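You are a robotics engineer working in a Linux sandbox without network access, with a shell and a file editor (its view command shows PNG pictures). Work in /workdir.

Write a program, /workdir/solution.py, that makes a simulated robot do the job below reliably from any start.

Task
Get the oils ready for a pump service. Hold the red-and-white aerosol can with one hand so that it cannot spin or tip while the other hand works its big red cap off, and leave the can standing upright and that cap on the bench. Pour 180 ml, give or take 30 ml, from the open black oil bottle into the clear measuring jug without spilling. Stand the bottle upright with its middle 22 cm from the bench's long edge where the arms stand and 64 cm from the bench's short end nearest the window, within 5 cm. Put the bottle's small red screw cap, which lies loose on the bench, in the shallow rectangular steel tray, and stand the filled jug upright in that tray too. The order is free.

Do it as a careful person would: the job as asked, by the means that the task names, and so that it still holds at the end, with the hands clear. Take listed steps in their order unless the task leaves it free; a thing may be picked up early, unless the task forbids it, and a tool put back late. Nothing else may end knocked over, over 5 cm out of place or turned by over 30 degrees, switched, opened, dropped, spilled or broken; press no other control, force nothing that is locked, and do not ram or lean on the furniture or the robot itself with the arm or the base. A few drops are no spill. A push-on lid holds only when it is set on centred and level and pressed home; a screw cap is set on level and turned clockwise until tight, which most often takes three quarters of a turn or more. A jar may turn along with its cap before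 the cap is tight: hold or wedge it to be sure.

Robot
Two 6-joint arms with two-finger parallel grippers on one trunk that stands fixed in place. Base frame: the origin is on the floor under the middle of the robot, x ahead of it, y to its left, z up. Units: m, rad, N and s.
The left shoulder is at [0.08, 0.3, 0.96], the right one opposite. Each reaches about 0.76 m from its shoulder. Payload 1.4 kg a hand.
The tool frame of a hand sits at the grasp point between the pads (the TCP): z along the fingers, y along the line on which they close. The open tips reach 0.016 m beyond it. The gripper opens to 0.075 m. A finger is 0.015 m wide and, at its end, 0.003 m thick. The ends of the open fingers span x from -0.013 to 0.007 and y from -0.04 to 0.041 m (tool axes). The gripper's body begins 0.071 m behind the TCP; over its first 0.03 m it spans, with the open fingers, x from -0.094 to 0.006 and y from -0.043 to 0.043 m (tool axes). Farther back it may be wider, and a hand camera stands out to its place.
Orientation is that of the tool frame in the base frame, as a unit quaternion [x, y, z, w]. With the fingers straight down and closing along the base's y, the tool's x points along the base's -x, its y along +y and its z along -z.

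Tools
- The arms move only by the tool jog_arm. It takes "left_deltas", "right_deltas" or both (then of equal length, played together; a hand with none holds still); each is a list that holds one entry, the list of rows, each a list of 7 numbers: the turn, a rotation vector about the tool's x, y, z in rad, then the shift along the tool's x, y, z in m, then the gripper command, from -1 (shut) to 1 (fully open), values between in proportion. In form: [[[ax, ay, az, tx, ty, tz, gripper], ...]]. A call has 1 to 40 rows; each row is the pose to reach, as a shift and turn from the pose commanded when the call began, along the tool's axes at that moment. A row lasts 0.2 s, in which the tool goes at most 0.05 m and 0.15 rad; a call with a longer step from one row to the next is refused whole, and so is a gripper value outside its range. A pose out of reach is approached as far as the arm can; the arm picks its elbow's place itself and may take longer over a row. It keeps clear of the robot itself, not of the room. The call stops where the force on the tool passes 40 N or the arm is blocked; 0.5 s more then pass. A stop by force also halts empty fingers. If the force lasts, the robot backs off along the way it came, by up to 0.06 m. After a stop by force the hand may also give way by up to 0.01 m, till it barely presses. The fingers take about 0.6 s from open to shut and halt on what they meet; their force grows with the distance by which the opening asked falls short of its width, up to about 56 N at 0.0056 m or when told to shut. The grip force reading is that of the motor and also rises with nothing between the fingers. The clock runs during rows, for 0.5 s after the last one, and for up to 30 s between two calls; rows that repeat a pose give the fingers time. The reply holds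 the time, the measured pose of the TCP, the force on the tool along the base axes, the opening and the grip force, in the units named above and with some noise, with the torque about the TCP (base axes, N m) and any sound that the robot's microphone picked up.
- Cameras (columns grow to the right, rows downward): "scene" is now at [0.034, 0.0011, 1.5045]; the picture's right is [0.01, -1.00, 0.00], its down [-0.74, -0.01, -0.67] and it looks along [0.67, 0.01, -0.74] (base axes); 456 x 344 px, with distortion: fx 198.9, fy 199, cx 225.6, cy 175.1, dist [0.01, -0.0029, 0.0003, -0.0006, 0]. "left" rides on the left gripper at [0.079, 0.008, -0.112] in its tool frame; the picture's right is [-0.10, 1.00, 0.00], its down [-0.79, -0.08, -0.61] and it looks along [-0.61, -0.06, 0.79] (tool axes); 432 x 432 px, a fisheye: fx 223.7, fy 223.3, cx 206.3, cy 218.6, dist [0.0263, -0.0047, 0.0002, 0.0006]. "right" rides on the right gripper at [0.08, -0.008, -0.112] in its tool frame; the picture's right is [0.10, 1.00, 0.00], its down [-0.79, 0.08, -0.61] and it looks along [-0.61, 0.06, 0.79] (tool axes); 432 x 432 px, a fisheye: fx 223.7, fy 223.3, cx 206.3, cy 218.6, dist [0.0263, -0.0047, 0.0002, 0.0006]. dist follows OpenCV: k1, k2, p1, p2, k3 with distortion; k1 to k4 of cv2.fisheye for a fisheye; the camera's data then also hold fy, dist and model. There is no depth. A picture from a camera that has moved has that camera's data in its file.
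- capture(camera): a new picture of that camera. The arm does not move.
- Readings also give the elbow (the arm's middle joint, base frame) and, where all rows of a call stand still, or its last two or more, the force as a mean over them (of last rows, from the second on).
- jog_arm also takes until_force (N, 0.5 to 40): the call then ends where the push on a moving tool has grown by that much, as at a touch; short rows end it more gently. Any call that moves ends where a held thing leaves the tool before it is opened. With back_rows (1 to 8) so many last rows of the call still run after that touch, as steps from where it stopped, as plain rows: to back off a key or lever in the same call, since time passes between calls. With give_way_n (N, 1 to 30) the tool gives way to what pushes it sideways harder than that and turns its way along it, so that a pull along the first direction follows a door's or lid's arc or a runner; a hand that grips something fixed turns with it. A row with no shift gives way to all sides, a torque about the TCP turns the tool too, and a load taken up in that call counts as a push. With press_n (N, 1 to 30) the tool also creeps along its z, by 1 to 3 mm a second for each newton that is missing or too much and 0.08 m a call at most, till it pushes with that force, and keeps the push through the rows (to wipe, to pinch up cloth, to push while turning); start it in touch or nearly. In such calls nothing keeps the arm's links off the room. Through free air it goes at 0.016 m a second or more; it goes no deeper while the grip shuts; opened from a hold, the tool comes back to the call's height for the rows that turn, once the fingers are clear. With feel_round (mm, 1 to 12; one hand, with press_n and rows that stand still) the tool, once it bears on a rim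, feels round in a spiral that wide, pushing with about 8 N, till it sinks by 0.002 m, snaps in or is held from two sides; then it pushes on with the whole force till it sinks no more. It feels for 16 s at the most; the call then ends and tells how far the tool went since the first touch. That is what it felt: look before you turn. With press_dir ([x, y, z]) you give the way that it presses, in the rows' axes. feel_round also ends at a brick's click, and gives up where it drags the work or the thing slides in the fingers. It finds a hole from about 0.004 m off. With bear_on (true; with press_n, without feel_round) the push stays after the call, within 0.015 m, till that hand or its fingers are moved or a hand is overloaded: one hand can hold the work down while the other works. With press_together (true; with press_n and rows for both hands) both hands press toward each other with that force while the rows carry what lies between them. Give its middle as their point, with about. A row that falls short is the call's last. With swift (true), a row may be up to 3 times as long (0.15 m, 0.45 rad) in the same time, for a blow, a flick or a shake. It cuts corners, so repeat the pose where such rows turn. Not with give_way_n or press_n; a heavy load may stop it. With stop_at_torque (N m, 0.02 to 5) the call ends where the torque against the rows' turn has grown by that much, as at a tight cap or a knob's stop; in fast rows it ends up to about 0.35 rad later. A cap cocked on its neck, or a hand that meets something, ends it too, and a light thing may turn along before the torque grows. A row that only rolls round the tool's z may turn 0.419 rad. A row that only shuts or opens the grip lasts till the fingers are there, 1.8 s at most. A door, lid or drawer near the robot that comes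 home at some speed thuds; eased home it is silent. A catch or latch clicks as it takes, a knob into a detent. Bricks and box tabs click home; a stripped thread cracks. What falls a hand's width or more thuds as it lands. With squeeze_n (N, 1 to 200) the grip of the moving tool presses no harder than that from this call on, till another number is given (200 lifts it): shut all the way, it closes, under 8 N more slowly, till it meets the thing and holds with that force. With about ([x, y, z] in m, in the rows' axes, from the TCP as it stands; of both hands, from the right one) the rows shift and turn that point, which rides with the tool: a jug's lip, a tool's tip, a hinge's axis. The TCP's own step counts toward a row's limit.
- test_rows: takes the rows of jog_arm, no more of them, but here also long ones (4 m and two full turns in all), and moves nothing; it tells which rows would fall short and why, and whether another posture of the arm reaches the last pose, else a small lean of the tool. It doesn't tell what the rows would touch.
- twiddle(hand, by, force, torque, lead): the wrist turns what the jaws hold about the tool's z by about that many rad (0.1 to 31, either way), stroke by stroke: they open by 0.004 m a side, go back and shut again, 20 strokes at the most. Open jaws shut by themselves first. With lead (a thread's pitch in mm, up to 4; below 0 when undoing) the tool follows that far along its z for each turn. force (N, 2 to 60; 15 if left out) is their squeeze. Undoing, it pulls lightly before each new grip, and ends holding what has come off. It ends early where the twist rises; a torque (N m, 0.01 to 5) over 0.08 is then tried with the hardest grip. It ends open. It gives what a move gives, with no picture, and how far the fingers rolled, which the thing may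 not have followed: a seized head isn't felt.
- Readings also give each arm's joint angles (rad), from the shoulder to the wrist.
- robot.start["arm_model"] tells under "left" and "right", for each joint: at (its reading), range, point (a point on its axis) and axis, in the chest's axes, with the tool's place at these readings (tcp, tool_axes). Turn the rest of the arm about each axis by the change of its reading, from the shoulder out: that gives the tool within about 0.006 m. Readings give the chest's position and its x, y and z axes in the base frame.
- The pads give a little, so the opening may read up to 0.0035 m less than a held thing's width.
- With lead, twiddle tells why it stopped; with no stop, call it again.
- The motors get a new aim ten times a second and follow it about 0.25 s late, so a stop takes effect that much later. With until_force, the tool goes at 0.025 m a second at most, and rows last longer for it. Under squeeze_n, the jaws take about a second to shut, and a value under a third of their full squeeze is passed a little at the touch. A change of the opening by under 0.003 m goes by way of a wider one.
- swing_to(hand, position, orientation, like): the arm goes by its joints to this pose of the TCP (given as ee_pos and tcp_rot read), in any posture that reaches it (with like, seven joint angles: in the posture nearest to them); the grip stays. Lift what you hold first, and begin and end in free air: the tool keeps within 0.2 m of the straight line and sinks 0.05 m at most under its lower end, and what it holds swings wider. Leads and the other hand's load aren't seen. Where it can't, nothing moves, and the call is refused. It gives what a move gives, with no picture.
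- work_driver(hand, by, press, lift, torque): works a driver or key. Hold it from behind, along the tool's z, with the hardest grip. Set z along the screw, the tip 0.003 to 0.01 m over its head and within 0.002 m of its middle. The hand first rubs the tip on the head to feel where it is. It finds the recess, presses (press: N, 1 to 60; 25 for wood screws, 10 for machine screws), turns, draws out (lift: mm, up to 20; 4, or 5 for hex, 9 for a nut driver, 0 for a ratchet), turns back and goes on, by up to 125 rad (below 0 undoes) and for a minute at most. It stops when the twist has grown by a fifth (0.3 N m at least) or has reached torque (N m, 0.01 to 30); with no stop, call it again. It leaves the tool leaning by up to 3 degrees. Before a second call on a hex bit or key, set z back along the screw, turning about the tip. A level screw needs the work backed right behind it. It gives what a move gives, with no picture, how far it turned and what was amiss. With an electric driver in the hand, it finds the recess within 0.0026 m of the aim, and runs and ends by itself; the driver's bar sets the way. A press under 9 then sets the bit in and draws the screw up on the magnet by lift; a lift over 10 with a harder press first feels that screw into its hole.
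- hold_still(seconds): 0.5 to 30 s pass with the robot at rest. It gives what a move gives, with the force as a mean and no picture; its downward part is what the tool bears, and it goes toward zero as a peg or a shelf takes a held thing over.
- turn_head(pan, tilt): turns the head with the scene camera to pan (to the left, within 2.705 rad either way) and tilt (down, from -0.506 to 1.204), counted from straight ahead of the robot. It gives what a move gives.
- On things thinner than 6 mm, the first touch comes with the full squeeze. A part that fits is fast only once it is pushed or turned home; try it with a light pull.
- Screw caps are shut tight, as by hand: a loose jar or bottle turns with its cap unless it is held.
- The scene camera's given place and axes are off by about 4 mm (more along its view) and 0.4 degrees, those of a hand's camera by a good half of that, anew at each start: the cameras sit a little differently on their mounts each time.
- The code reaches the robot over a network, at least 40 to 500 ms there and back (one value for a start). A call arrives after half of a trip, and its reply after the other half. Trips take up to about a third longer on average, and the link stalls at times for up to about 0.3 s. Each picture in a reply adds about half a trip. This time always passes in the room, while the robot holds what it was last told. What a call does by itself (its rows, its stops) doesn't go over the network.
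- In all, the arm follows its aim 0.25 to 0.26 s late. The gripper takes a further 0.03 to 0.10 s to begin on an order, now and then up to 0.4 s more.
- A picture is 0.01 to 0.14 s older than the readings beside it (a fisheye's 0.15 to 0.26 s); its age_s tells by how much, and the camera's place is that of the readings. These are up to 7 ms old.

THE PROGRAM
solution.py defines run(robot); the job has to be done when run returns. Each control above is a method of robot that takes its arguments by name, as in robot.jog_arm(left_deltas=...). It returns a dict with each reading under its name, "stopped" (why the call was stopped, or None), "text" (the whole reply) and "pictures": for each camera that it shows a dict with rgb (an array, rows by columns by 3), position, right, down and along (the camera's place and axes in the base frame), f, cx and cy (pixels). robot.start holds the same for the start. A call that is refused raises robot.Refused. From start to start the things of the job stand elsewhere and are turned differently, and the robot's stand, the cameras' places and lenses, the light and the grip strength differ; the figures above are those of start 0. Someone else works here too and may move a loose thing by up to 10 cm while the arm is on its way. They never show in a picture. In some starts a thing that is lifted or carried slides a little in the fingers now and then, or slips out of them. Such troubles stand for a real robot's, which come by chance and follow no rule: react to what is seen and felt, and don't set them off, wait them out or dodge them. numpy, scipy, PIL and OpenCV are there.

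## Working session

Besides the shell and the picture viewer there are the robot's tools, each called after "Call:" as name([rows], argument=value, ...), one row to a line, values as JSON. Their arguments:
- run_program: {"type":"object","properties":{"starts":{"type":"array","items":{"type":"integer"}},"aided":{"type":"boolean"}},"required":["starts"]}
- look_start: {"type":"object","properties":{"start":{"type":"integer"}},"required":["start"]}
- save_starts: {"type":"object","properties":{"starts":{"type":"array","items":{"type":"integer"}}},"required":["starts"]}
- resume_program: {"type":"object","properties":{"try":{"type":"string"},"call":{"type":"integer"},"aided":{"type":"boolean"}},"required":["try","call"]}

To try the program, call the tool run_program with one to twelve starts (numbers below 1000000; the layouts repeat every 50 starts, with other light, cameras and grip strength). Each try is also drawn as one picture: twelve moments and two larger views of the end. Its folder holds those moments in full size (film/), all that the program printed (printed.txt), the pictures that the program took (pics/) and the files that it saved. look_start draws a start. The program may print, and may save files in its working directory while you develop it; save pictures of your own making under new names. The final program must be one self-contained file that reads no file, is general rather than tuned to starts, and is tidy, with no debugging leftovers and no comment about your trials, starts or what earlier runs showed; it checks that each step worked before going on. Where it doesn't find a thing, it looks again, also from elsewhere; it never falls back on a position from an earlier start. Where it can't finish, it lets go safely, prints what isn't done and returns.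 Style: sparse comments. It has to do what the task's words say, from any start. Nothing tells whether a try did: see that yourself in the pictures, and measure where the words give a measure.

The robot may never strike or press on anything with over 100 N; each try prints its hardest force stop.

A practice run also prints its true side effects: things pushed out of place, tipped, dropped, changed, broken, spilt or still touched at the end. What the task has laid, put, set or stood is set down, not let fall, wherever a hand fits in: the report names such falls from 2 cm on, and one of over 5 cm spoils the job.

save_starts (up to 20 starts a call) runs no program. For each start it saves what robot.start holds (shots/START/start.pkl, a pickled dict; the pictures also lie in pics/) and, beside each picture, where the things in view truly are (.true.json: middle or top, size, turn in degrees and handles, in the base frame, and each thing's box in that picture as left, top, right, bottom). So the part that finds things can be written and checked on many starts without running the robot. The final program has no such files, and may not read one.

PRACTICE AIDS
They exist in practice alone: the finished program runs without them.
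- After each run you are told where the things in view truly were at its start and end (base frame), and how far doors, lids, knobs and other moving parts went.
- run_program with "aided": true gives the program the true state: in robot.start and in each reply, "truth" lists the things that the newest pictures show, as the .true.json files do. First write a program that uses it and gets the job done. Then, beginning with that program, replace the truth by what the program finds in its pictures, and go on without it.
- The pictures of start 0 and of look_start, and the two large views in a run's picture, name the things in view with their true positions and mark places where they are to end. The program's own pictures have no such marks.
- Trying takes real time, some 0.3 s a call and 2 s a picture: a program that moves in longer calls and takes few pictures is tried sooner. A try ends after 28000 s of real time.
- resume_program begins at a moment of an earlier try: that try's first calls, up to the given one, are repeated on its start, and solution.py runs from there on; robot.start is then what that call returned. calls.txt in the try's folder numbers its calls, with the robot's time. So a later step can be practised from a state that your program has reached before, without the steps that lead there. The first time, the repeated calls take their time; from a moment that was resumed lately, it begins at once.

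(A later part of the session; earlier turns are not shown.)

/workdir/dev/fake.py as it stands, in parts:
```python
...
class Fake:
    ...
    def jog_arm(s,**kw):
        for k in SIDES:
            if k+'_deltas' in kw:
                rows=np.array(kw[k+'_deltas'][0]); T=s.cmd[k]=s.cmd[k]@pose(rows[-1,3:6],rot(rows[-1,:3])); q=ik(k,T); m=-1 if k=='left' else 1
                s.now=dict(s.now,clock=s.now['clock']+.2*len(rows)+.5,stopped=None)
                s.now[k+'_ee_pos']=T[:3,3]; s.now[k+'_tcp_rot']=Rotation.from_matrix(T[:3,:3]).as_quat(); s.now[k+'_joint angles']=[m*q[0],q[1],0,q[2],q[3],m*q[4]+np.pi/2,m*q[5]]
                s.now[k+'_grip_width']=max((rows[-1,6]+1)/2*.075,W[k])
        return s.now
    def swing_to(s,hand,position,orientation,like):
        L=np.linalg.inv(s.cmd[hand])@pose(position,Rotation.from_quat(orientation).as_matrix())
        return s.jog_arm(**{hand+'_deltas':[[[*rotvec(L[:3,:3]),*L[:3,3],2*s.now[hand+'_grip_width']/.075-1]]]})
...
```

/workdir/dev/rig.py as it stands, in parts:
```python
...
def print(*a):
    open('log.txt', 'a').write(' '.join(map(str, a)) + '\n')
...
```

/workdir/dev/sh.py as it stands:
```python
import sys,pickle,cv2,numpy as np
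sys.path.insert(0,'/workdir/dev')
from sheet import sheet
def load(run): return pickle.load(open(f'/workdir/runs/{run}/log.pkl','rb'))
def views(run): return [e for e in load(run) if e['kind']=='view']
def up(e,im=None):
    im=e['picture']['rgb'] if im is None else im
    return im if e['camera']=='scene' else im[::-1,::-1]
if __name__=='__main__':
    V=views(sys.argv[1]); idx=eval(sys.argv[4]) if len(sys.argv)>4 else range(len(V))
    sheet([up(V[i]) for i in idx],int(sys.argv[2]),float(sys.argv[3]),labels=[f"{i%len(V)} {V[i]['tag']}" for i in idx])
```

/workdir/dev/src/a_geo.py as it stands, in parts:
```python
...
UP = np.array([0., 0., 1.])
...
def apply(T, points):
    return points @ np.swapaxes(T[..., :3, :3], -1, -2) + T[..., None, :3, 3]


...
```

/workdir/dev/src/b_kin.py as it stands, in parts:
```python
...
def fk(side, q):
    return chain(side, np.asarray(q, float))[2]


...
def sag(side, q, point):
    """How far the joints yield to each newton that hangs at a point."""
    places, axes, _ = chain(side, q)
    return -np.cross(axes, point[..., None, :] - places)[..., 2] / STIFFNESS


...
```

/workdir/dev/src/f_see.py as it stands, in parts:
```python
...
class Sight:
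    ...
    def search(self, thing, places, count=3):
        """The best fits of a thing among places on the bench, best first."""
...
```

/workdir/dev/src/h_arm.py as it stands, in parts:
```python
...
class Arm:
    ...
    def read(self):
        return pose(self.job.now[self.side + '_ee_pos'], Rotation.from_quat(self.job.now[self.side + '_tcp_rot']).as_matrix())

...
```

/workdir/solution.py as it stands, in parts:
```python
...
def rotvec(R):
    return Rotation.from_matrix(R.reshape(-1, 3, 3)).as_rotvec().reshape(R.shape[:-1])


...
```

```bash
cd /workdir; cat dev/src/f_see.py
```

```text
# ---------------------------------------------------------------- recognising things by their outlines

def logs(view):
    return np.moveaxis(np.log(view.rgb + 8), -1, 0)


def redness(view):
    r, g, b = logs(view)
    return np.clip((r - g - 0.6 * np.abs(g - b) - 0.15) / 0.6, 0, 1)


def darkness(view):
    return np.clip((5.2 - np.log(view.rgb.max(-1) + 8)) / 1.3, 0, 1)


def brightness(view):
    return np.log(view.rgb.mean(-1) + 8)


def against_clutter(view, image, floor, share):
    """The fine detail of an image, and a scale that grows where there is much of it."""
    detail = image - masked_blur(image, view.free, 4)
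    return detail, np.sqrt(floor ** 2 + share * blur(detail ** 2, 5))


def sheen(view):
    return np.divide(*against_clutter(view, brightness(view), 0.04, 4))


def pinkness(view):
    r, g, b = logs(view)
    return np.divide(*against_clutter(view, r - g - 0.5 * (g - b), 0.015, 2))


def greenness(view):
    """The green tint that is left once the picture's colour cast is taken out."""
    r, g, b = logs(view)
    green, terms = g - (r + b) / 2, np.stack([np.ones_like(g), r - b, (r - b) ** 2, g], -1)
    use = lit = (view.free > 0) & (g > 4) & (g < 5.4)
    for _ in range(3):
        tint = np.clip(green - terms @ np.linalg.lstsq(terms[use], green[use], rcond=None)[0], -0.06, 0.06)
        use = lit & (np.abs(tint) < 0.03)
    return tint / against_clutter(view, blur(tint, 1), 0.01, 3)[1]


def oiliness(view):
    r, g, b = logs(view)
    amber = 0.3 * r + 0.7 * g - b
    return np.clip((amber - np.median(amber[view.free > 0]) - 0.04) / 0.25, 0, 1)


@dataclass
class Cue:
    """Short pieces of line on a thing along which a channel of the picture steps (an outline) or stands out (a stripe)."""
    channel: object
    contrast: float
    weight: float
    points: np.ndarray
    steps: np.ndarray
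    breadth: np.ndarray
    faces: np.ndarray = None
    either_way: bool = False


def pieces(starts, edges, step=0.012):
    counts = np.ceil(np.linalg.norm(edges, axis=1) / step).astype(int)
    k = np.repeat(np.arange(len(edges)), counts)
    part = np.concatenate([np.arange(n) + 0.5 for n in counts])
    steps = edges[k] / counts[k, None]
    return k, starts[k] + part[:, None] * steps, steps


def outline(channel, contrast, weight, sections, breadth=1e-6, joined=()):
    """The outline of a solid made of stacked sections: its edges between a face toward the eye and one away.

    Where an end (0 the lower, -1 the upper) is joined to more of the thing, only its near side shows.
    """
    rings = np.array([section(*s) for s in sections])
    along, up = np.roll(rings, -1, 1) - rings, np.diff(rings, axis=0)
    sides = np.cross(along[:-1] + along[1:], up + np.roll(up, -1, 1))
    sides /= np.linalg.norm(sides, axis=-1, keepdims=True)
    faces = np.concatenate([0 * sides[:1] - UP, sides, 0 * sides[:1] + UP])
    outward = (faces[:-1] + faces[1:]) / 2
    for end in joined:
        outward[end], faces[end] = faces[end], 0
    starts, edges, outward, one, other = (np.concatenate(parts).reshape(-1, 3) for parts in (
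        (rings, rings[:-1]), (along, up), (outward, sides), (faces[:-1], sides), (faces[1:], np.roll(sides, 1, 1))))
    k, points, steps = pieces(starts, edges)
    return Cue(channel, contrast, weight, points, steps, breadth * outward[k], np.array([one[k], other[k]]))


def stripe(channel, contrast, weight, curves, outward=0., upward=0.):
    curves = np.asarray(curves)
    _, points, steps = pieces(curves[:, :-1].reshape(-1, 3), np.diff(curves, axis=1).reshape(-1, 3))
    return Cue(channel, contrast, weight, points, steps, outward * heading(bearing(points)) + upward * UP)


def loop(*shape):
    ring = section(*shape)
    return [np.vstack([ring, ring[:1]])]


def round_sections(*radii_and_heights):
    return [(0, 0, r, z) for r, z in radii_and_heights]


def cap_cue(weight, foot, joined=()):
    return outline(redness, 1, weight, round_sections((0.0325, foot), (0.0325, foot + 0.042), (0.029, foot + BIG_CAP_H)), joined=joined)


def band_cue(weight):
    return outline(redness, 1, weight, round_sections((CAN_R, 0.004), (CAN_R, 0.016)), joined=(0, -1))


JUG_MARKS = stripe(pinkness, 0.8, 0.7, [(JUG_INNER + JUG_TAPER * z) * heading(np.linspace(-1.65, -1.35, 5)) + z * UP
                                        for z in (0.038, 0.068, 0.096, 0.122)], upward=0.002)
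TRAY_WALL, TRAY_RIM = (loop(TRAY_X - 0.007, TRAY_Y - 0.007, 0.008, z) for z in (0.011, TRAY_H))
FAR_TRAY = [stripe(sheen, -0.8, 0.6, TRAY_WALL, upward=0.009), stripe(sheen, 0.6, 0.15, TRAY_RIM),
            outline(sheen, 0.6, 0.25, [(TRAY_X - 0.012, TRAY_Y - 0.012, 0.008, z) for z in (0.002, 0.003)])]
JUG_HANDLE = stripe(greenness, 0.7, 0.3, [[(0.093, 0, 0.04), (0.091, 0, 0.125)]], outward=0.004)
CUES = {
    'can': [cap_cue(0.65, BIG_CAP_FOOT, [0]), band_cue(0.35)],
    'open can': [band_cue(0.6),
                 replace(outline(brightness, 0.3, 0.4, round_sections((CAN_R, 0.02), (CAN_R, 0.128), (0.028, 0.14), (0.016, 0.149))), either_way=True)],
    'big cap': [cap_cue(1, 0)],
    'small cap': [outline(redness, 1, 1, round_sections((0.0196, 0), (0.0196, 0.0195), (0.018, 0.022)))],
    'bottle': [outline(darkness, 0.7, 1, [(0.037, 0.006, 0.019, 0), (0.0393, 0.008, 0.019, 0.006), (0.0393, 0.008, 0.019, 0.1525), (0.027, 0.005, 0.019, 0.167),
                                          (0.0075, 0.002, 0.019, 0.186), (0, 0, 0.0165, 0.198), (0, 0, 0.0165, 0.2115)])],
    'jug': [stripe(sheen, 0.6, 0.35, loop(0, 0, 0.044, 0.003, 40), outward=0.004),
            outline(greenness, 0.7, 0.26, round_sections((0.049, 0), (0.06, JUG_H))),
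            stripe(sheen, 0.5, 0.14, loop(0, 0, 0.058, JUG_H, 48)),
            stripe(brightness, 0.06, 0.15, loop(0, 0, 0.044, 0.003, 40), outward=0.004),
            outline(sheen, -0.5, 0.1, round_sections((0.045, 0.01), (0.055, 0.14)))],
    'tray': [stripe(brightness, -0.25, 0.7, TRAY_WALL, upward=0.009), stripe(brightness, 0.2, 0.3, TRAY_RIM)],
}


def cues_of(thing):
    if thing.oil < 0.004:
        return CUES[thing.kind]
    oil = round_sections((JUG_INNER, JUG_FLOOR), (JUG_INNER + JUG_TAPER * thing.oil, JUG_FLOOR + thing.oil))
    return [outline(oiliness, 0.6, 0.7, oil, 0.001)] + [replace(cue, weight=0.75 * cue.weight) for cue in CUES['jug'][1:3]]


YAWS = {'bottle': AZIMUTHS[:24:4], 'tray': AZIMUTHS[:24:2]}
JUG_TURNS = np.arange(96) * np.pi / 48
PITCH = {'can': 0.01, 'open can': 0.008, 'big cap': 0.01, 'small cap': 0.008, 'bottle': 0.014, 'jug': 0.004, 'tray': 0.008}


@dataclass
class Find:
    thing: Thing
    score: float
    share: float

    @property
    def quality(self):
        return self.score / max(self.share, 0.4)


class Sight:
    """A view with the parts left out that other things may cover."""

    def __init__(self, view, covers=()):
        self.view, self.free, self.maps = view, view.without(covers), {}

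    def cues(self, thing):
        return FAR_TRAY if thing.kind == 'tray' and not self.view.fisheye else cues_of(thing)

    def channel(self, function, sigma):
        if (function, sigma) not in self.maps:
            image = masked_blur(function(self.view).astype(np.float32), self.free, sigma)
            self.maps[function, sigma] = np.where(self.free > 0, image, np.nan)
        return self.maps[function, sigma]

    def evidence(self, cue, frames, spread):
        """For each frame, the share of the cue that is borne out, and the share that is in view."""
        view, local = self.view, (np.linalg.inv(frames) @ self.view.T).astype(np.float32)
        eyes = local[:, :3, 3]
        chosen = np.ones((len(frames), len(cue.points)), bool)
        if cue.faces is not None:
            chosen = np.not_equal(*(eyes @ face.T > (face * cue.points).sum(1) for face in cue.faces))
        i, k = np.nonzero(chosen)
        ray = cue.points.astype(np.float32)[k] - eyes[i]
        across = np.cross(cue.steps.astype(np.float32)[k], ray)
        size, distance = np.sqrt(dot(across, across)) + 1e-12, np.sqrt(dot(ray, ray))
        pixels = max(1., round(2 * spread * view.f[0] / np.linalg.norm(eyes, axis=1).mean()) / 2)
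        lean = dot(across, cue.breadth.astype(np.float32)[k]) / size
        reach = np.abs(lean) + distance * (pixels * (1 if cue.faces is not None else 2) / view.f[0])
        across *= (np.copysign(reach, lean) / size)[:, None]
        ray, across = (np.einsum('nj,nji->ni', v, local[i, :3, :3]) for v in (ray, across))
        image = self.channel(cue.channel, 0.7 * pixels)
        inner, outer = (sample(image, view.lens(ray + sign * across)) for sign in (-1, 1))
        response = inner - outer if cue.faces is not None else sample(image, view.lens(ray)) - (inner + outer) / 2
        response = np.abs(response) if cue.either_way else response
        length, seen = size / distance ** 2, np.isfinite(response)
        total = np.bincount(i, length, len(frames)) + 1e-9
        return np.array([np.bincount(i[seen], share, len(frames)) / total for share in (length[seen] * np.tanh(response[seen] / cue.contrast), length[seen])])

    def match(self, cues, frames, spread):
        """How well things at these frames fit the picture, and how much of them is in view."""
        parts = np.array_split(frames, 1 + len(frames) // 1500)
        return np.hstack([sum(cue.weight * self.evidence(cue, part, spread) for cue in cues) for part in parts])

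    def refine(self, thing, spread=0.004, lift=0.):
        """The best fit near a thing's place. With lift, the error that the camera's place may have, it is drawn to that place."""
        cues, start = self.cues(thing), np.r_[thing.at, thing.yaw]
        pull = 0.004 / np.square(lift * np.array([1.2, 1.2, 1, 7])) if lift else np.zeros(4)

        def merit(x, sharp):
            return self.match(cues, standing(x), sharp)[0] - np.square(x - start) @ pull

        x = climb(merit, start, [spread, spread, lift, 25 * spread * (thing.kind in YAWS)], spread)
        return Find(replace(thing, at=x[:3], yaw=x[3]), *self.match(cues, standing(x[None]), 0.001)[:, 0])

    def search(self, thing, places, count=3):
        """The best fits of a thing among places on the bench, best first."""
        yaws, spread, finds = YAWS.get(thing.kind, [thing.yaw]), 0.6 * PITCH[thing.kind], []
        trials = np.c_[np.repeat(places, len(yaws), 0), np.tile(yaws, len(places))]
        score = self.match(self.cues(thing)[:3 if thing.kind == 'jug' else 1], standing(trials), spread)[0]
        for _ in range(count):
            x = trials[score.argmax()]
            score[np.linalg.norm(trials[:, :3] - x[:3], axis=1) < 0.025] = -1
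            finds.append(self.refine(replace(thing, at=x[:3], yaw=x[3]), spread))
        return sorted(finds, key=lambda find: -find.score)

    def jug_turn(self, at):
        """How well the jug's marks and handle fit each of the turns it may have."""
        frames = pose(at, turn(2, JUG_TURNS))
        marks = [self.match([JUG_MARKS], moved(frames, lift * UP), 0.002)[0] for lift in np.linspace(-0.006, 0.006, 9)]
        score = np.max(marks, 0) + self.match([JUG_HANDLE], frames, 0.002)[0]
        return score - np.median(score)


def climb(merit, start, sigma, spread):
    """Cross-entropy search, which sharpens the pictures as it closes in."""
    rng, x, scatter = np.random.default_rng(0), np.array(start, float), np.diag(np.square(sigma))
    for sharp in np.geomspace(spread, 0.0007, 8).tolist() + [0.0007] * 3:
        trials = rng.multivariate_normal(x, scatter, 100)
        best = trials[np.argsort(-merit(trials, sharp))[:12]]
        scatter, x = 0.25 * scatter + 0.75 * (best - x).T @ (best - x) / 12, best.mean(0)
    return x


def standing(x):
    return pose(x[..., :3], turn(2, x[..., 3]))


def border(view, lines, inward):
    """How much brighter the picture is just inside each line than just outside it."""
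    grey = blur(brightness(view), 0.5)
    inner, outer = (sample(grey, view.project(lines + sign * inward)) for sign in (1, -1))
    seen = view.inside(lines + inward) & view.inside(lines - inward)
    return np.array([np.median(step[ok]) if ok.sum() > 10 else 0. for step, ok in zip(inner - outer, seen)])


def first_border(places, steps, least):
    strong = np.flatnonzero(steps > least)
    if not len(strong):
        raise Trouble("the bench's edges were not found")
    weights = np.maximum(steps - 0.5 * steps[strong[0]:strong[0] + 20].max(), 0) * (np.abs(np.arange(len(steps)) - strong[0]) < 25)
    return places @ weights / weights.sum()


def bench_edge(view):
    """The x of the bench's long edge next to the robot."""
    xs = np.arange(0.6, 0.2, -0.001)
    return first_border(xs, border(view, grid(xs, np.arange(-0.6, 0.3, 0.01), [BENCH_Z]).reshape(len(xs), -1, 3), np.array([0.004, 0, 0])), 0.25)


def bench_end(view, edge):
    """The y of the bench's short end on the right, where the window is."""
    ys = np.arange(-0.55, -1.05, -0.001)
    lines = grid(ys, edge + np.arange(0.02, 0.5, 0.01), [BENCH_Z]).reshape(len(ys), -1, 3)[..., [1, 0, 2]]
    return first_border(ys, border(view, lines, np.array([0, 0.006, 0])), 0.1)
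```

```bash
cd /workdir; sed -n 520,545p runs/022_start36/log.txt | cut -c1-170; grep -n "~ r" runs/022_start36/log.txt | tail -3 | cut -c1-170; grep -n " 48[0-9]\.[0-9] s" runs/022_start36/calls.txt
```

```text
   ~ r settle.wait 475.6 [651.8 -168.8 930.4] e [0.1 1.4 1.1 -0.0 -0.2 0.2] F (-2.5 -1.3 -2) w 0.0571  
view 93 right hover.reseat (bottle [6.4 -4.0 -5.5] tilt 3)
spot bottle [-3.2 -1.4 2.9 0.1 0.7] 0.22/0.39 [182.8 189.0 171.7 169.8 169.7]
view 94 right hover.review (bottle [9.8 -4.3 -8.3] tilt 3)
view 95 scene hover.review (bottle [9.8 -4.3 -8.3] tilt 3)
   small cap 0.64/1.00<-9 4 1> shift [0.3 -1.6 0.0] trust 0
   tray 0.56/0.85<-8 6 0 -0d> shift [1.2 1.8 0.0] trust 0
   jug 0.61/1.00<-7 8 1 -1d> shift [2.2 0.2 0.0] trust 0
   big cap 0.62/1.00<-7 3 0> shift [-0.3 1.3 0.0] trust 0
review
   ~ r set_down.slide 478.9 [655.1 -169.1 896.7] e [2.1 -0.7 1.9 0.4 -0.5 0.1] F (-7.5 -2.9 0.1) w 0.0571  
   ~ r settle.wait 479.9 [657.4 -170.2 897.3] e [-0.2 0.3 1.3 -0.0 -0.0 0.0] F (-3.8 -0.8 -0.9) w 0.0571  
   ~ r set_down.slide 481.3 [660.7 -168.7 894.6] e [-3.5 -1.2 -11.0 -0.6 1.9 -0.1] F (-4.7 -1.8 2.9) w 0.0571  
   ~ r set_down.wait 482.6 [661.0 -168.2 893.3] e [-3.8 -1.6 -9.7 -0.5 1.7 -0.3] F (-1.2 1.6 4.6) w 0.0571  
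view 96 right place.set_down (bottle [9.8 -4.8 -6.1] tilt 1)
   ~ r jaws.wait 484.2 [661.0 -167.2 895.2] e [-3.8 -2.6 -11.5 -0.5 2.0 -0.2] F (-2.3 0 -0.3) w 0.0749  
   ~ r let_go.slide 486.6 [571.9 -119.7 869.8] e [-1.3 -0.2 13.7 -0.7 2.0 -0.5] F (4 3 -2.5) w 0.0749  
view 97 right place.set_down
   ~ r travel.follow 495.6 [465.3 -506.6 1092.0] e [-258.7 -81.5 27.8 14.3 3.9 -15.2] F (-4.9 1.9 -4.9) w 0.0749  
   ~ r travel.follow 503.6 [192.1 -588.0 1091.9] e [14.6 -0.2 27.9 -1.2 3.2 0.6] F (0.3 -3.7 4.2) w 0.0749  
== stow_jug
overlook 0 0.27 0.8
   ~ l travel.follow 508.5 [459.8 352.8 932.1] e [0.7 0.2 1.5 -0.1 -0.1 0.1] F (-4.5 -0.4 -1.2) w 0.0749  
   ~ l overlook.wait 509.3 [459.8 352.7 932.1] e [0.7 0.2 1.5 -0.1 -0.1 0.1] F (-2.2 0.2 0.4) w 0.0749  
view 98 left seen.review
   match 0.3937
646:   ~ r travel.follow 590.1 [449.9 -286.8 989.8] e [6.9 1.9 13.4 -0.9 2.8 0.8] F (-2.3 -0.5 -1) w 0.0749  
647:   ~ r overlook.wait 591 [449.7 -286.0 989.9] e [7.1 1.1 13.3 -1.0 2.8 0.6] F (-1.9 -0.4 -0.5) w 0.0749  
656:   ~ r travel.follow 598.7 [191.9 -587.5 1090.1] e [14.8 -0.7 29.7 -1.0 3.0 0.2] F (1.1 2 -2.3) w 0.0749  
283:283 481.3 s jog_arm
284:284 482.6 s jog_arm
285:285 482.7 s capture
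286:286 484.2 s jog_arm
287:287 486.6 s jog_arm
288:288 486.8 s capture
```

```bash
cd /workdir; sed -n 330,520p runs/022_start36/log.txt | grep "~ r" | awk 'NR<22 || NR>50' | cut -c1-150
```

```text
   ~ r travel.follow 364.6 [490.1 -92.7 990.8] e [-16.0 -21.5 -98.3 2.4 -15.9 -1.4] F (3.6 4 0) w 0.075  
   ~ r travel.follow 369.5 [473.6 -114.6 890.8] e [0.5 0.4 1.7 0.5 -0.3 -0.2] F (-0.6 0.9 3) w 0.075  
   ~ r settle.wait 370.5 [473.8 -114.4 891.0] e [0.3 0.3 1.4 0.2 -0.1 -0.2] F (-0.3 -0.6 1.8) w 0.075  
   ~ r reach.wait 371.4 [473.8 -114.4 891.0] e [0.3 0.3 1.4 0.2 -0.1 -0.2] F (0.5 0 1.3) w 0.075  
   ~ r reach.slide 372.5 [473.5 -115.2 890.0] e [-0.2 -0.1 0.1 0.2 0.1 -0.2] F (-0.7 0.8 2.4) w 0.075  
   ~ r reach.slide 374.6 [528.2 -116.3 892.2] e [0.0 -0.2 -2.1 -0.5 0.3 0.0] F (-3.1 -1.7 3) w 0.075  
   ~ r settle.wait 375.7 [528.6 -117.1 888.0] e [-0.3 0.6 2.0 0.1 -0.4 0.0] F (-2.9 -1 1.1) w 0.075  
   ~ r settle.wait 376.7 [528.2 -116.2 888.6] e [0.0 -0.3 1.5 0.3 -0.2 -0.1] F (-1 -0.8 -0.1) w 0.075  
   ~ r settle.wait 377.7 [528.9 -116.1 890.2] e [-0.6 -0.4 -0.1 0.1 0.2 -0.1] F (-0.3 -0.4 1.2) w 0.075  
   ~ r reach.wait 378.6 [528.9 -116.1 890.2] e [-0.6 -0.4 -0.1 0.1 0.2 -0.1] F (-0.4 -0.5 1.1) w 0.075  
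   ~ r reach.slide 381.5 [584.0 -110.5 895.1] e [0.2 -1.0 -5.1 -0.1 0.9 0.2] F (-5.3 -1.4 2.7) w 0.075  
   ~ r settle.wait 382.5 [584.5 -110.5 892.6] e [-0.2 -1.1 -2.5 0.0 0.3 0.1] F (-4.7 -0.5 2.5) w 0.075  
   ~ r jaws.wait 384.2 [586.3 -113.4 893.2] e [-2.0 1.9 -3.1 -0.1 0.5 0.3] F (-3.6 -0.7 1.7) w 0.058  
   ~ r lift.slide 386 [588.1 -113.3 900.7] e [-1.0 1.9 2.5 0.3 -0.9 0.2] F (-1 -0.2 -6.2) w 0.058  
   ~ r lift.slide 387.2 [587.8 -113.3 920.8] e [-0.6 1.9 2.5 0.3 -0.7 0.2] F (0 -0.4 -6.8) w 0.058  
   ~ r travel.follow 390.6 [586.9 -113.4 1058.6] e [0.3 2.1 1.2 0.2 -1.0 0.0] F (2.1 1.2 -5.7) w 0.0574  
   ~ r travel.follow 394.5 [683.5 -29.1 1066.5] e [1.4 3.0 -6.7 -0.4 -0.4 0.4] F (7.5 3.2 0.7) w 0.0574  
   ~ r settle.wait 410.7 [685.1 -27.5 1062.1] e [-0.2 1.4 -2.3 -0.2 0.1 -0.1] F (-6 -3.3 -3.3) w 0.0574  
   ~ r pour.tip 416 [680.4 -5.8 997.2] e [-0.3 0.0 -3.0 0.4 0.2 0.3] F (-0.4 -0.6 -1.1) w 0.0574  
   ~ r pour.tip 419.4 [682.6 -20.0 991.9] e [0.0 0.0 -4.2 0.2 0.4 0.0] F (1.1 1.9 -1.5) w 0.0574  
   ~ r settle.wait 420.4 [682.7 -19.7 987.8] e [-0.1 -0.2 -0.1 0.4 0.1 0.1] F (-1.8 -0.5 -2.2) w 0.0574  
   ~ r travel.follow 469.1 [653.2 -164.7 1058.3] e [-1.3 -2.7 0.3 -0.6 1.0 -0.1] F (-3.5 -1.5 -3.2) w 0.0571  
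   ~ r settle.wait 470.1 [652.8 -167.8 1058.9] e [-0.9 0.5 -0.4 -0.1 0.1 0.2] F (-1.6 -0.1 -3) w 0.0571  
   ~ r travel.follow 474.6 [652.1 -169.8 932.7] e [-0.2 2.4 -1.1 -0.2 0.0 0.5] F (-3.8 -0.1 1.7) w 0.0571  
   ~ r settle.wait 475.6 [651.8 -168.8 930.4] e [0.1 1.4 1.1 -0.0 -0.2 0.2] F (-2.5 -1.3 -2) w 0.0571  
```

```bash
cd /workdir; export OMP_NUM_THREADS=1 OPENBLAS_NUM_THREADS=1; cat > dev/drift.py <<'E'
exec(open('/workdir/dev/lib.py').read())
import pickle
np.set_printoptions(precision=0,suppress=True,linewidth=200)
L=pickle.load(open(f'/workdir/runs/{sys.argv[1]}/log.pkl','rb')); s=sys.argv[2]; a,b=map(float,sys.argv[3:5]); last=None
for e in L:
    if e['kind']=='move' and e['side']==s and a<e['clock']<b:
        q=e['q']; c=e['commands'][-1]; cen=apply(fk(s,q)@e['hold'],.07*UP[None])[0]
        r=q-c-e['load']*sag(s,q,cen)
        if last is None or np.abs(r-last).max()>.012: print('%.0f'%e['clock'],e['who'][-2:],len(e['commands']),1e3*r,'cmd',1e3*c,'load %.1f'%e['load']); last=r
E
python dev/drift.py 022_start36 right 360 510
```

```text
365 ['travel', 'follow'] 22 [-4. 13. -8.  9. -5.  2.] cmd [ 620.  136. 2004. -113.  590.  280.] load 0.0
370 ['travel', 'follow'] 21 [ 3. -8. -5.  8.  3. -2.] cmd [  632.   434.  2486. -1193.   664.   149.] load 0.0
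375 ['reach', 'slide'] 7 [  2. -13.  10.  -7.   2.   4.] cmd [  539.   541.  2280. -1111.   576.   134.] load 0.0
386 ['lift', 'slide'] 6 [ 1.  8.  0. 12.  6.  2.] cmd [  449.   571.  2023. -1012.   419.   104.] load 4.6
394 ['travel', 'follow'] 16 [ -1. -24. -16.  28.  10.  11.] cmd [ 455.  721. 1080. -225.  211.   72.] load 4.6
416 ['pour', 'tip'] 19 [  3. -22. -20.  33.   1.  -2.] cmd [ 594.  914. 1164. -552.  489. -923.] load 4.6
431 ['fill', 'tip'] 1 [  3. -18. -14.  28.  -5. -14.] cmd [  576.   959.  1261.  -777.   492. -1531.] load 4.6
442 ['fill', 'tip'] 1 [  3. -10.  -8.  16.  -4. -14.] cmd [  577.   959.  1263.  -777.   491. -1624.] load 3.5
451 ['pour', 'tip'] 5 [  0.  -1.   0.  -4.   2. -14.] cmd [  581.   953.  1252.  -692.   487. -1249.] load 3.0
454 ['pour', 'tip'] 1 [ -0.  13.   3. -18.   6. -21.] cmd [  584.   937.  1242.  -667.   483. -1174.] load 3.0
458 ['pour', 'tip'] 18 [ 3.  0. -8. -7.  4. -8.] cmd [ 463.  724. 1113. -229.  218.   81.] load 3.0
469 ['travel', 'follow'] 15 [  5. -13.   8. -18.  -4.  -5.] cmd [ 433.  632. 1248. -153.  979.  260.] load 3.0
475 ['travel', 'follow'] 10 [  2. -27.  -6.   3.   1.   1.] cmd [ 430.  800. 1509. -551.  978.  256.] load 3.0
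479 ['set_down', 'slide'] 5 [  6. -27.  -1.  13.  16.   5.] cmd [ 424.  884. 1507. -643.  957.  240.] load 3.0
481 ['set_down', 'slide'] 4 [  5. -36.  -8. -18.  12.  -3.] cmd [ 420.  918. 1513. -690.  951.  240.] load 3.0
487 ['let_go', 'slide'] 9 [  -1.   42.   19. -125.    3.  -29.] cmd [ 606.  761. 1815. -705. 1122.  346.] load 0.0
496 ['travel', 'follow'] 37 [ -23.  -76.  173. -121.  -31.   21.] cmd [-288.  107. 1505.  499.  558.  216.] load 0.0
504 ['travel', 'follow'] 37 [ -95.  -54.  158.  -98. -105.  -14.] cmd [-1098.  -321.  1709.   859.    27.    42.] load 0.0
```

```bash
cd /workdir; export OMP_NUM_THREADS=1 OPENBLAS_NUM_THREADS=1; python - <<'E'
exec(open('/workdir/dev/lib.py').read())
import pickle
L=[e for e in pickle.load(open('/workdir/runs/022_start36/log.pkl','rb')) if e['kind']=='move' and e['side']=='right']
i=[k for k,e in enumerate(L) if abs(e['clock']-486.6)<.1][0]
local=np.linalg.inv(fk('right',L[i-1]['commands'][-1]))@fk('right',L[i]['commands'])
rows=np.c_[rotvec(local[:,:3,:3]),local[:,:3,3],np.ones(len(local))]
np.set_printoptions(precision=3); print(L[i]['commands'],L[i]['q'])
open('/workdir/solution.py','w').write(f'''
def run(robot):
    rows={rows.round(6).tolist()}
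    print(robot.start['text'][:700])
    print(robot.test_rows(right_deltas=[rows])['text'])
    print(robot.jog_arm(right_deltas=[rows])['text'][:900])
''')
E
```

```text
[[ 0.445  0.899  1.566 -0.679  0.967  0.253]
 [ 0.463  0.879  1.604 -0.69   0.985  0.262]
 [ 0.482  0.86   1.64  -0.7    1.003  0.271]
 [ 0.502  0.842  1.674 -0.707  1.022  0.281]
 [ 0.522  0.824  1.706 -0.712  1.041  0.291]
 [ 0.542  0.808  1.736 -0.715  1.061  0.303]
 [ 0.563  0.792  1.764 -0.716  1.081  0.316]
 [ 0.585  0.776  1.791 -0.713  1.101  0.33 ]
 [ 0.606  0.761  1.815 -0.705  1.122  0.346]] [ 0.605  0.803  1.834 -0.83   1.124  0.317]
```

Call:
resume_program(try="022_start36", call=286)

```text
start 36: the program ran to its end; ended at 487 s after 2 calls; force stops 0; side effects: none; picture: runs/026_start36/film.png
truly, at the start (base frame, m): penetrating oil can middle [0.525, -0.289, 0.861], turned 76.0 degrees; motor oil bottle middle [0.589, -0.121, 0.891], turned 179.0 degrees; measuring jug middle [0.661, 0.078, 0.852], turned -89.0 degrees; front strip of the bench top [0.565, -0.09, 0.78], turned -90.0 degrees; lid middle [0.55, -0.03, 0.791], turned -90.0 degrees; steel parts tray middle [0.53, 0.349, 0.791], turned -56.0 degrees; steel parts tray top [0.53, 0.349, 0.782], turned -56.0 degrees; lid middle [0.525, -0.289, 0.933], turned 76.0 degrees; clutch rotor middle [0.675, 0.625, 0.84], turned to -0.0 degrees (shut 0.0, open 360.0); short T-spanner middle [0.794, 0.46, 0.786], turned 18.0 degrees
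truly, at the end (base frame, m): penetrating oil can middle [0.523, -0.29, 0.861], turned 80.0 degrees; motor oil bottle middle [0.667, -0.171, 0.891], turned 153.0 degrees; measuring jug middle [0.661, 0.078, 0.852], turned -89.0 degrees; front strip of the bench top [0.565, -0.09, 0.78], turned -90.0 degrees; lid middle [0.501, 0.398, 0.792], turned -64.0 degrees; steel parts tray middle [0.53, 0.349, 0.791], turned -57.0 degrees; steel parts tray top [0.53, 0.349, 0.782], turned -57.0 degrees; lid middle [0.497, 0.039, 0.803], turned 138.0 degrees; small screwdriver middle [0.845, -0.001, 0.786], turned 162.0 degrees; 24 mm spanner middle [0.73, -0.422, 0.787], turned -88.0 degrees; long T-spanner middle [0.952, -0.064, 0.796], turned 16.0 degrees; 4.5 mm T-handle hex key middle [0.916, -0.082, 0.785], turned -80.0 degrees; 3 mm T-handle hex key middle [0.964, -0.098, 0.787], turned -117.0 degrees; blue rag middle [0.97, 0.017, 0.793]
truly, parts that move: clutch rotor turns from 0 (shut) to 360 (open) degrees: -0 at the start, -0 to -0 on the way, -0 at the end; primer bulb slides from 0 (shut) to 6 (open) mm: -0 at the start, -0 to -0 on the way, -0 at the end; choke lever turns from 0 (shut) to 60 (open) degrees: 0 at the start, 0 to 0 on the way, 0 at the end; clutch drum turns from 0 (shut) to 360 (open) degrees: 0 at the start, 0 to 0 on the way, 0 at the end
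clock: 484.2
left_ee_pos: [0.213, 0.5943, 1.1316]
left_tcp_rot: [-0.45, 0.773, 0.236, 0.379]
left_force: [1.2, 1.1, 0.3]
left_mean force: [1.26, 0.95, 0.42]
left_wrist_torque: [0.01, -0.01, -0.03]
left_grip_width: 0.0753
left_grasp_force: 0.1
left_joint angles: [-1.089, -0.326, 0.0, 1.726, 0.819, 1.567, -0.033]
left_elbow: [0.0296, 0.2401, 1.2083]
right_ee_pos: [0.6626, -0.1688, 0.9066]
right_tcp_rot: [0.23, 0.703, -0.147, 0.656]
right_force: [-0.1, 0.4, 0.7]
right_mean force: [-0.72, -0.05, 0.97]
right_wrist_torque: [0.01, 0.02, -0.01]
right_grip_width: 0.0749
right_grasp_force: 0.1
right_joint angles: [0.428, 0.906, 0.0, 1.517, -0.686, 2.527, 0.23]
right_elbow: [0.2678, -0.2008, 1.1237]
ri
every row is in reach
clock: 486.8
left_ee_pos: [0.2129, 0.5943, 1.1316]
left_tcp_rot: [-0.45, 0.773, 0.236, 0.379]
left_force: [0.7, 1.5, 1.2]
left_wrist_torque: [0.02, -0.06, -0.04]
left_grip_width: 0.0753
left_grasp_force: 0.1
left_joint angles: [-1.089, -0.326, 0.0, 1.726, 0.819, 1.567, -0.033]
left_elbow: [0.0296, 0.2401, 1.2083]
right_ee_pos: [0.5731, -0.1207, 0.8782]
right_tcp_rot: [0.229, 0.706, -0.144, 0.655]
right_force: [3.3, 0.5, -2.6]
right_wrist_torque: [-0.02, 0.06, 0.1]
right_grip_width: 0.0749
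right_grasp_force: 0.1
right_joint angles: [0.604, 0.808, 0.0, 1.838, -0.841, 2.695, 0.307]
right_elbow: [0.2336, -0.179, 1.1424]
right joints allow a turn about the tool's z of: [1.745, -2.269]
chest position: [-0.0, -0.0001, 0.9599]
chest axes: [[1.0, 0.0, 0.0], [0.0, 1.0, 0.0], [0.0, 0.0, 1.0]]
head pan, tilt: [0.0, 1.0]
```

```bash
cd /workdir; python - <<'E'
import re
s=open('solution.py').read()
rows=re.search(r'rows=(\[\[.*\]\])',s)[1]
open('solution.py','w').write(f'''
import numpy as np
def run(robot):
    rows={rows}
    def p(t,r): print(t,np.round(r['right_ee_pos'],4),np.round(r['right_joint angles'],3),r['right_force'],r['stopped'])
    p('start',robot.start)
    print(np.round(rows[0],4),np.round(rows[-1],4))
    p('zero',robot.jog_arm(right_deltas=[[[0,0,0,0,0,0,1]]*2]))
    for i in range(4):
        p('step',robot.jog_arm(right_deltas=[[[0,0,0,*(np.array(rows[-1][3:6])/9),1]]]))
''')
E
```

```text
(no output)
```

Call:
resume_program(try="022_start36", call=286)

```text
start 36: the program ran to its end; ended at 489 s after 5 calls; force stops 0; side effects: none; picture: runs/027_start36/film.png
truly, at the start (base frame, m): penetrating oil can middle [0.525, -0.289, 0.861], turned 76.0 degrees; motor oil bottle middle [0.589, -0.121, 0.891], turned 179.0 degrees; measuring jug middle [0.661, 0.078, 0.852], turned -89.0 degrees; front strip of the bench top [0.565, -0.09, 0.78], turned -90.0 degrees; lid middle [0.55, -0.03, 0.791], turned -90.0 degrees; steel parts tray middle [0.53, 0.349, 0.791], turned -56.0 degrees; steel parts tray top [0.53, 0.349, 0.782], turned -56.0 degrees; lid middle [0.525, -0.289, 0.933], turned 76.0 degrees; clutch rotor middle [0.675, 0.625, 0.84], turned to -0.0 degrees (shut 0.0, open 360.0); short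 T-spanner middle [0.794, 0.46, 0.786], turned 18.0 degrees
truly, at the end (base frame, m): penetrating oil can middle [0.523, -0.29, 0.861], turned 80.0 degrees; motor oil bottle middle [0.667, -0.171, 0.891], turned 153.0 degrees; measuring jug middle [0.661, 0.078, 0.852], turned -89.0 degrees; lid middle [0.501, 0.398, 0.792], turned -64.0 degrees; steel parts tray middle [0.53, 0.349, 0.791], turned -57.0 degrees; steel parts tray top [0.53, 0.349, 0.782], turned -57.0 degrees; lid middle [0.497, 0.039, 0.803], turned 138.0 degrees; small screwdriver middle [0.845, -0.001, 0.786], turned 162.0 degrees; 24 mm spanner middle [0.73, -0.422, 0.787], turned -88.0 degrees; long T-spanner middle [0.952, -0.064, 0.796], turned 16.0 degrees; 4.5 mm T-handle hex key middle [0.916, -0.082, 0.785], turned -80.0 degrees; 3 mm T-handle hex key middle [0.964, -0.098, 0.787], turned -117.0 degrees; blue rag middle [0.97, 0.017, 0.793]; green screwdriver middle [1.005, -0.364, 0.941], turned -58.0 degrees; 4 mm T-handle hex key middle [1.044, -0.059, 0.785], turned -86.0 degrees
truly, parts that move: clutch rotor turns from 0 (shut) to 360 (open) degrees: -0 at the start, -0 to -0 on the way, -0 at the end
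start [ 0.6626 -0.1688  0.9066] [ 0.428  0.906  0.     1.517 -0.686  2.527  0.23 ] [-0.1, 0.4, 0.7] None
[-7.00e-04 -1.24e-02  2.08e-02 -9.80e-03  3.20e-03 -1.41e-02  1.00e+00] [-4.000e-04 -5.000e-03  1.910e-02  3.800e-03  1.600e-03 -1.024e-01
  1.000e+00]
zero [ 0.6626 -0.1688  0.9065] [ 0.428  0.906  0.     1.517 -0.686  2.527  0.23 ] [-0.1, -0.3, 0.8] None
step [ 0.653  -0.1683  0.8889] [ 0.435  0.922  0.     1.581 -0.775  2.534  0.232] [3.0, 1.2, 1.3] None
step [ 0.6406 -0.1621  0.8767] [ 0.457  0.922  0.     1.621 -0.784  2.553  0.236] [2.8, 1.5, -0.1] None
step [ 0.6326 -0.1583  0.8762] [ 0.473  0.909  0.     1.653 -0.803  2.574  0.243] [5.0, 0.6, -1.6] None
step [ 0.6224 -0.1504  0.876 ] [ 0.496  0.892  0.     1.682 -0.806  2.594  0.25 ] [5.6, 2.1, -1.7] None
```

```bash
cd /workdir; export OMP_NUM_THREADS=1 OPENBLAS_NUM_THREADS=1; python - <<'E'
exec(open('/workdir/dev/lib.py').read())
import pickle,re
L=[e for e in pickle.load(open('/workdir/runs/022_start36/log.pkl','rb')) if e['kind']=='move' and e['side']=='right']
i=[k for k,e in enumerate(L) if abs(e['clock']-486.6)<.1][0]
T=fk('right',L[i-1]['commands'][-1]); print(T[:3,3]*1e3, fk('right',L[i]['commands'][-1])[:3,3]*1e3)
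s=open('/workdir/solution.py').read()
s=s.replace("    p('zero'",f"    p('swing',robot.swing_to(hand='right',position={T[:3,3].tolist()},orientation={Rotation.from_matrix(T[:3,:3]).as_quat().tolist()},like=robot.start['right_joint angles']))\n    p('zero'").replace("    print(np.round(rows[0],4),np.round(rows[-1],4))\n","")
open('/workdir/solution.py','w').write(s)
E
grep -n "~ rS" runs/022_start36/log.txt | cut -c1-150 | sed -n '1p;$p'
```

```text
[ 659.5 -173.   879.6] [ 572.6 -119.6  889.6]
```

Call:
resume_program(try="022_start36", call=286)

```text
start 36: the program ran to its end; ended at 489 s after 6 calls; force stops 0; side effects: none; picture: runs/028_start36/film.png
truly, at the start (base frame, m): penetrating oil can middle [0.525, -0.289, 0.861], turned 76.0 degrees; motor oil bottle middle [0.589, -0.121, 0.891], turned 179.0 degrees; measuring jug middle [0.661, 0.078, 0.852], turned -89.0 degrees; front strip of the bench top [0.565, -0.09, 0.78], turned -90.0 degrees; lid middle [0.55, -0.03, 0.791], turned -90.0 degrees; steel parts tray middle [0.53, 0.349, 0.791], turned -56.0 degrees; steel parts tray top [0.53, 0.349, 0.782], turned -56.0 degrees; lid middle [0.525, -0.289, 0.933], turned 76.0 degrees; clutch rotor middle [0.675, 0.625, 0.84], turned to -0.0 degrees (shut 0.0, open 360.0); short T-spanner middle [0.794, 0.46, 0.786], turned 18.0 degrees
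truly, at the end (base frame, m): penetrating oil can middle [0.523, -0.29, 0.861], turned 80.0 degrees; motor oil bottle middle [0.667, -0.172, 0.891], turned 153.0 degrees; measuring jug middle [0.661, 0.078, 0.852], turned -89.0 degrees; lid middle [0.501, 0.398, 0.792], turned -64.0 degrees; steel parts tray middle [0.53, 0.349, 0.791], turned -57.0 degrees; steel parts tray top [0.53, 0.349, 0.782], turned -57.0 degrees; lid middle [0.497, 0.039, 0.803], turned 138.0 degrees; small screwdriver middle [0.845, -0.001, 0.786], turned 162.0 degrees; 24 mm spanner middle [0.73, -0.422, 0.787], turned -88.0 degrees; long T-spanner middle [0.952, -0.064, 0.796], turned 16.0 degrees; 4.5 mm T-handle hex key middle [0.916, -0.082, 0.785], turned -80.0 degrees; 3 mm T-handle hex key middle [0.964, -0.098, 0.787], turned -117.0 degrees; blue rag middle [0.97, 0.017, 0.793]; green screwdriver middle [1.005, -0.364, 0.941], turned -58.0 degrees; 4 mm T-handle hex key middle [1.044, -0.059, 0.785], turned -86.0 degrees
truly, parts that move: clutch rotor turns from 0 (shut) to 360 (open) degrees: -0 at the start, -0 to -0 on the way, -0 at the end
start [ 0.6626 -0.1688  0.9066] [ 0.428  0.906  0.     1.517 -0.686  2.527  0.23 ] [-0.1, 0.4, 0.7] None
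swing [ 0.6612 -0.1694  0.893 ] [ 0.424  0.923  0.     1.522 -0.679  2.517  0.232] [3.8, 1.5, 0.0] None
zero [ 0.6613 -0.1696  0.8926] [ 0.424  0.923  0.     1.522 -0.679  2.515  0.232] [-0.5, 0.6, 1.9] None
step [ 0.6513 -0.1703  0.8781] [ 0.431  0.923  0.     1.564 -0.681  2.524  0.239] [2.7, 0.8, -0.7] None
step [ 0.6401 -0.1628  0.8707] [ 0.454  0.915  0.     1.6   -0.682  2.539  0.246] [5.6, 1.7, -3.2] None
step [ 0.6312 -0.1567  0.8748] [ 0.473  0.89   0.     1.634 -0.689  2.559  0.255] [6.3, 1.6, -2.3] None
step [ 0.6212 -0.1509  0.8744] [ 0.494  0.871  0.     1.669 -0.695  2.578  0.264] [6.1, 1.8, -2.1] None
```

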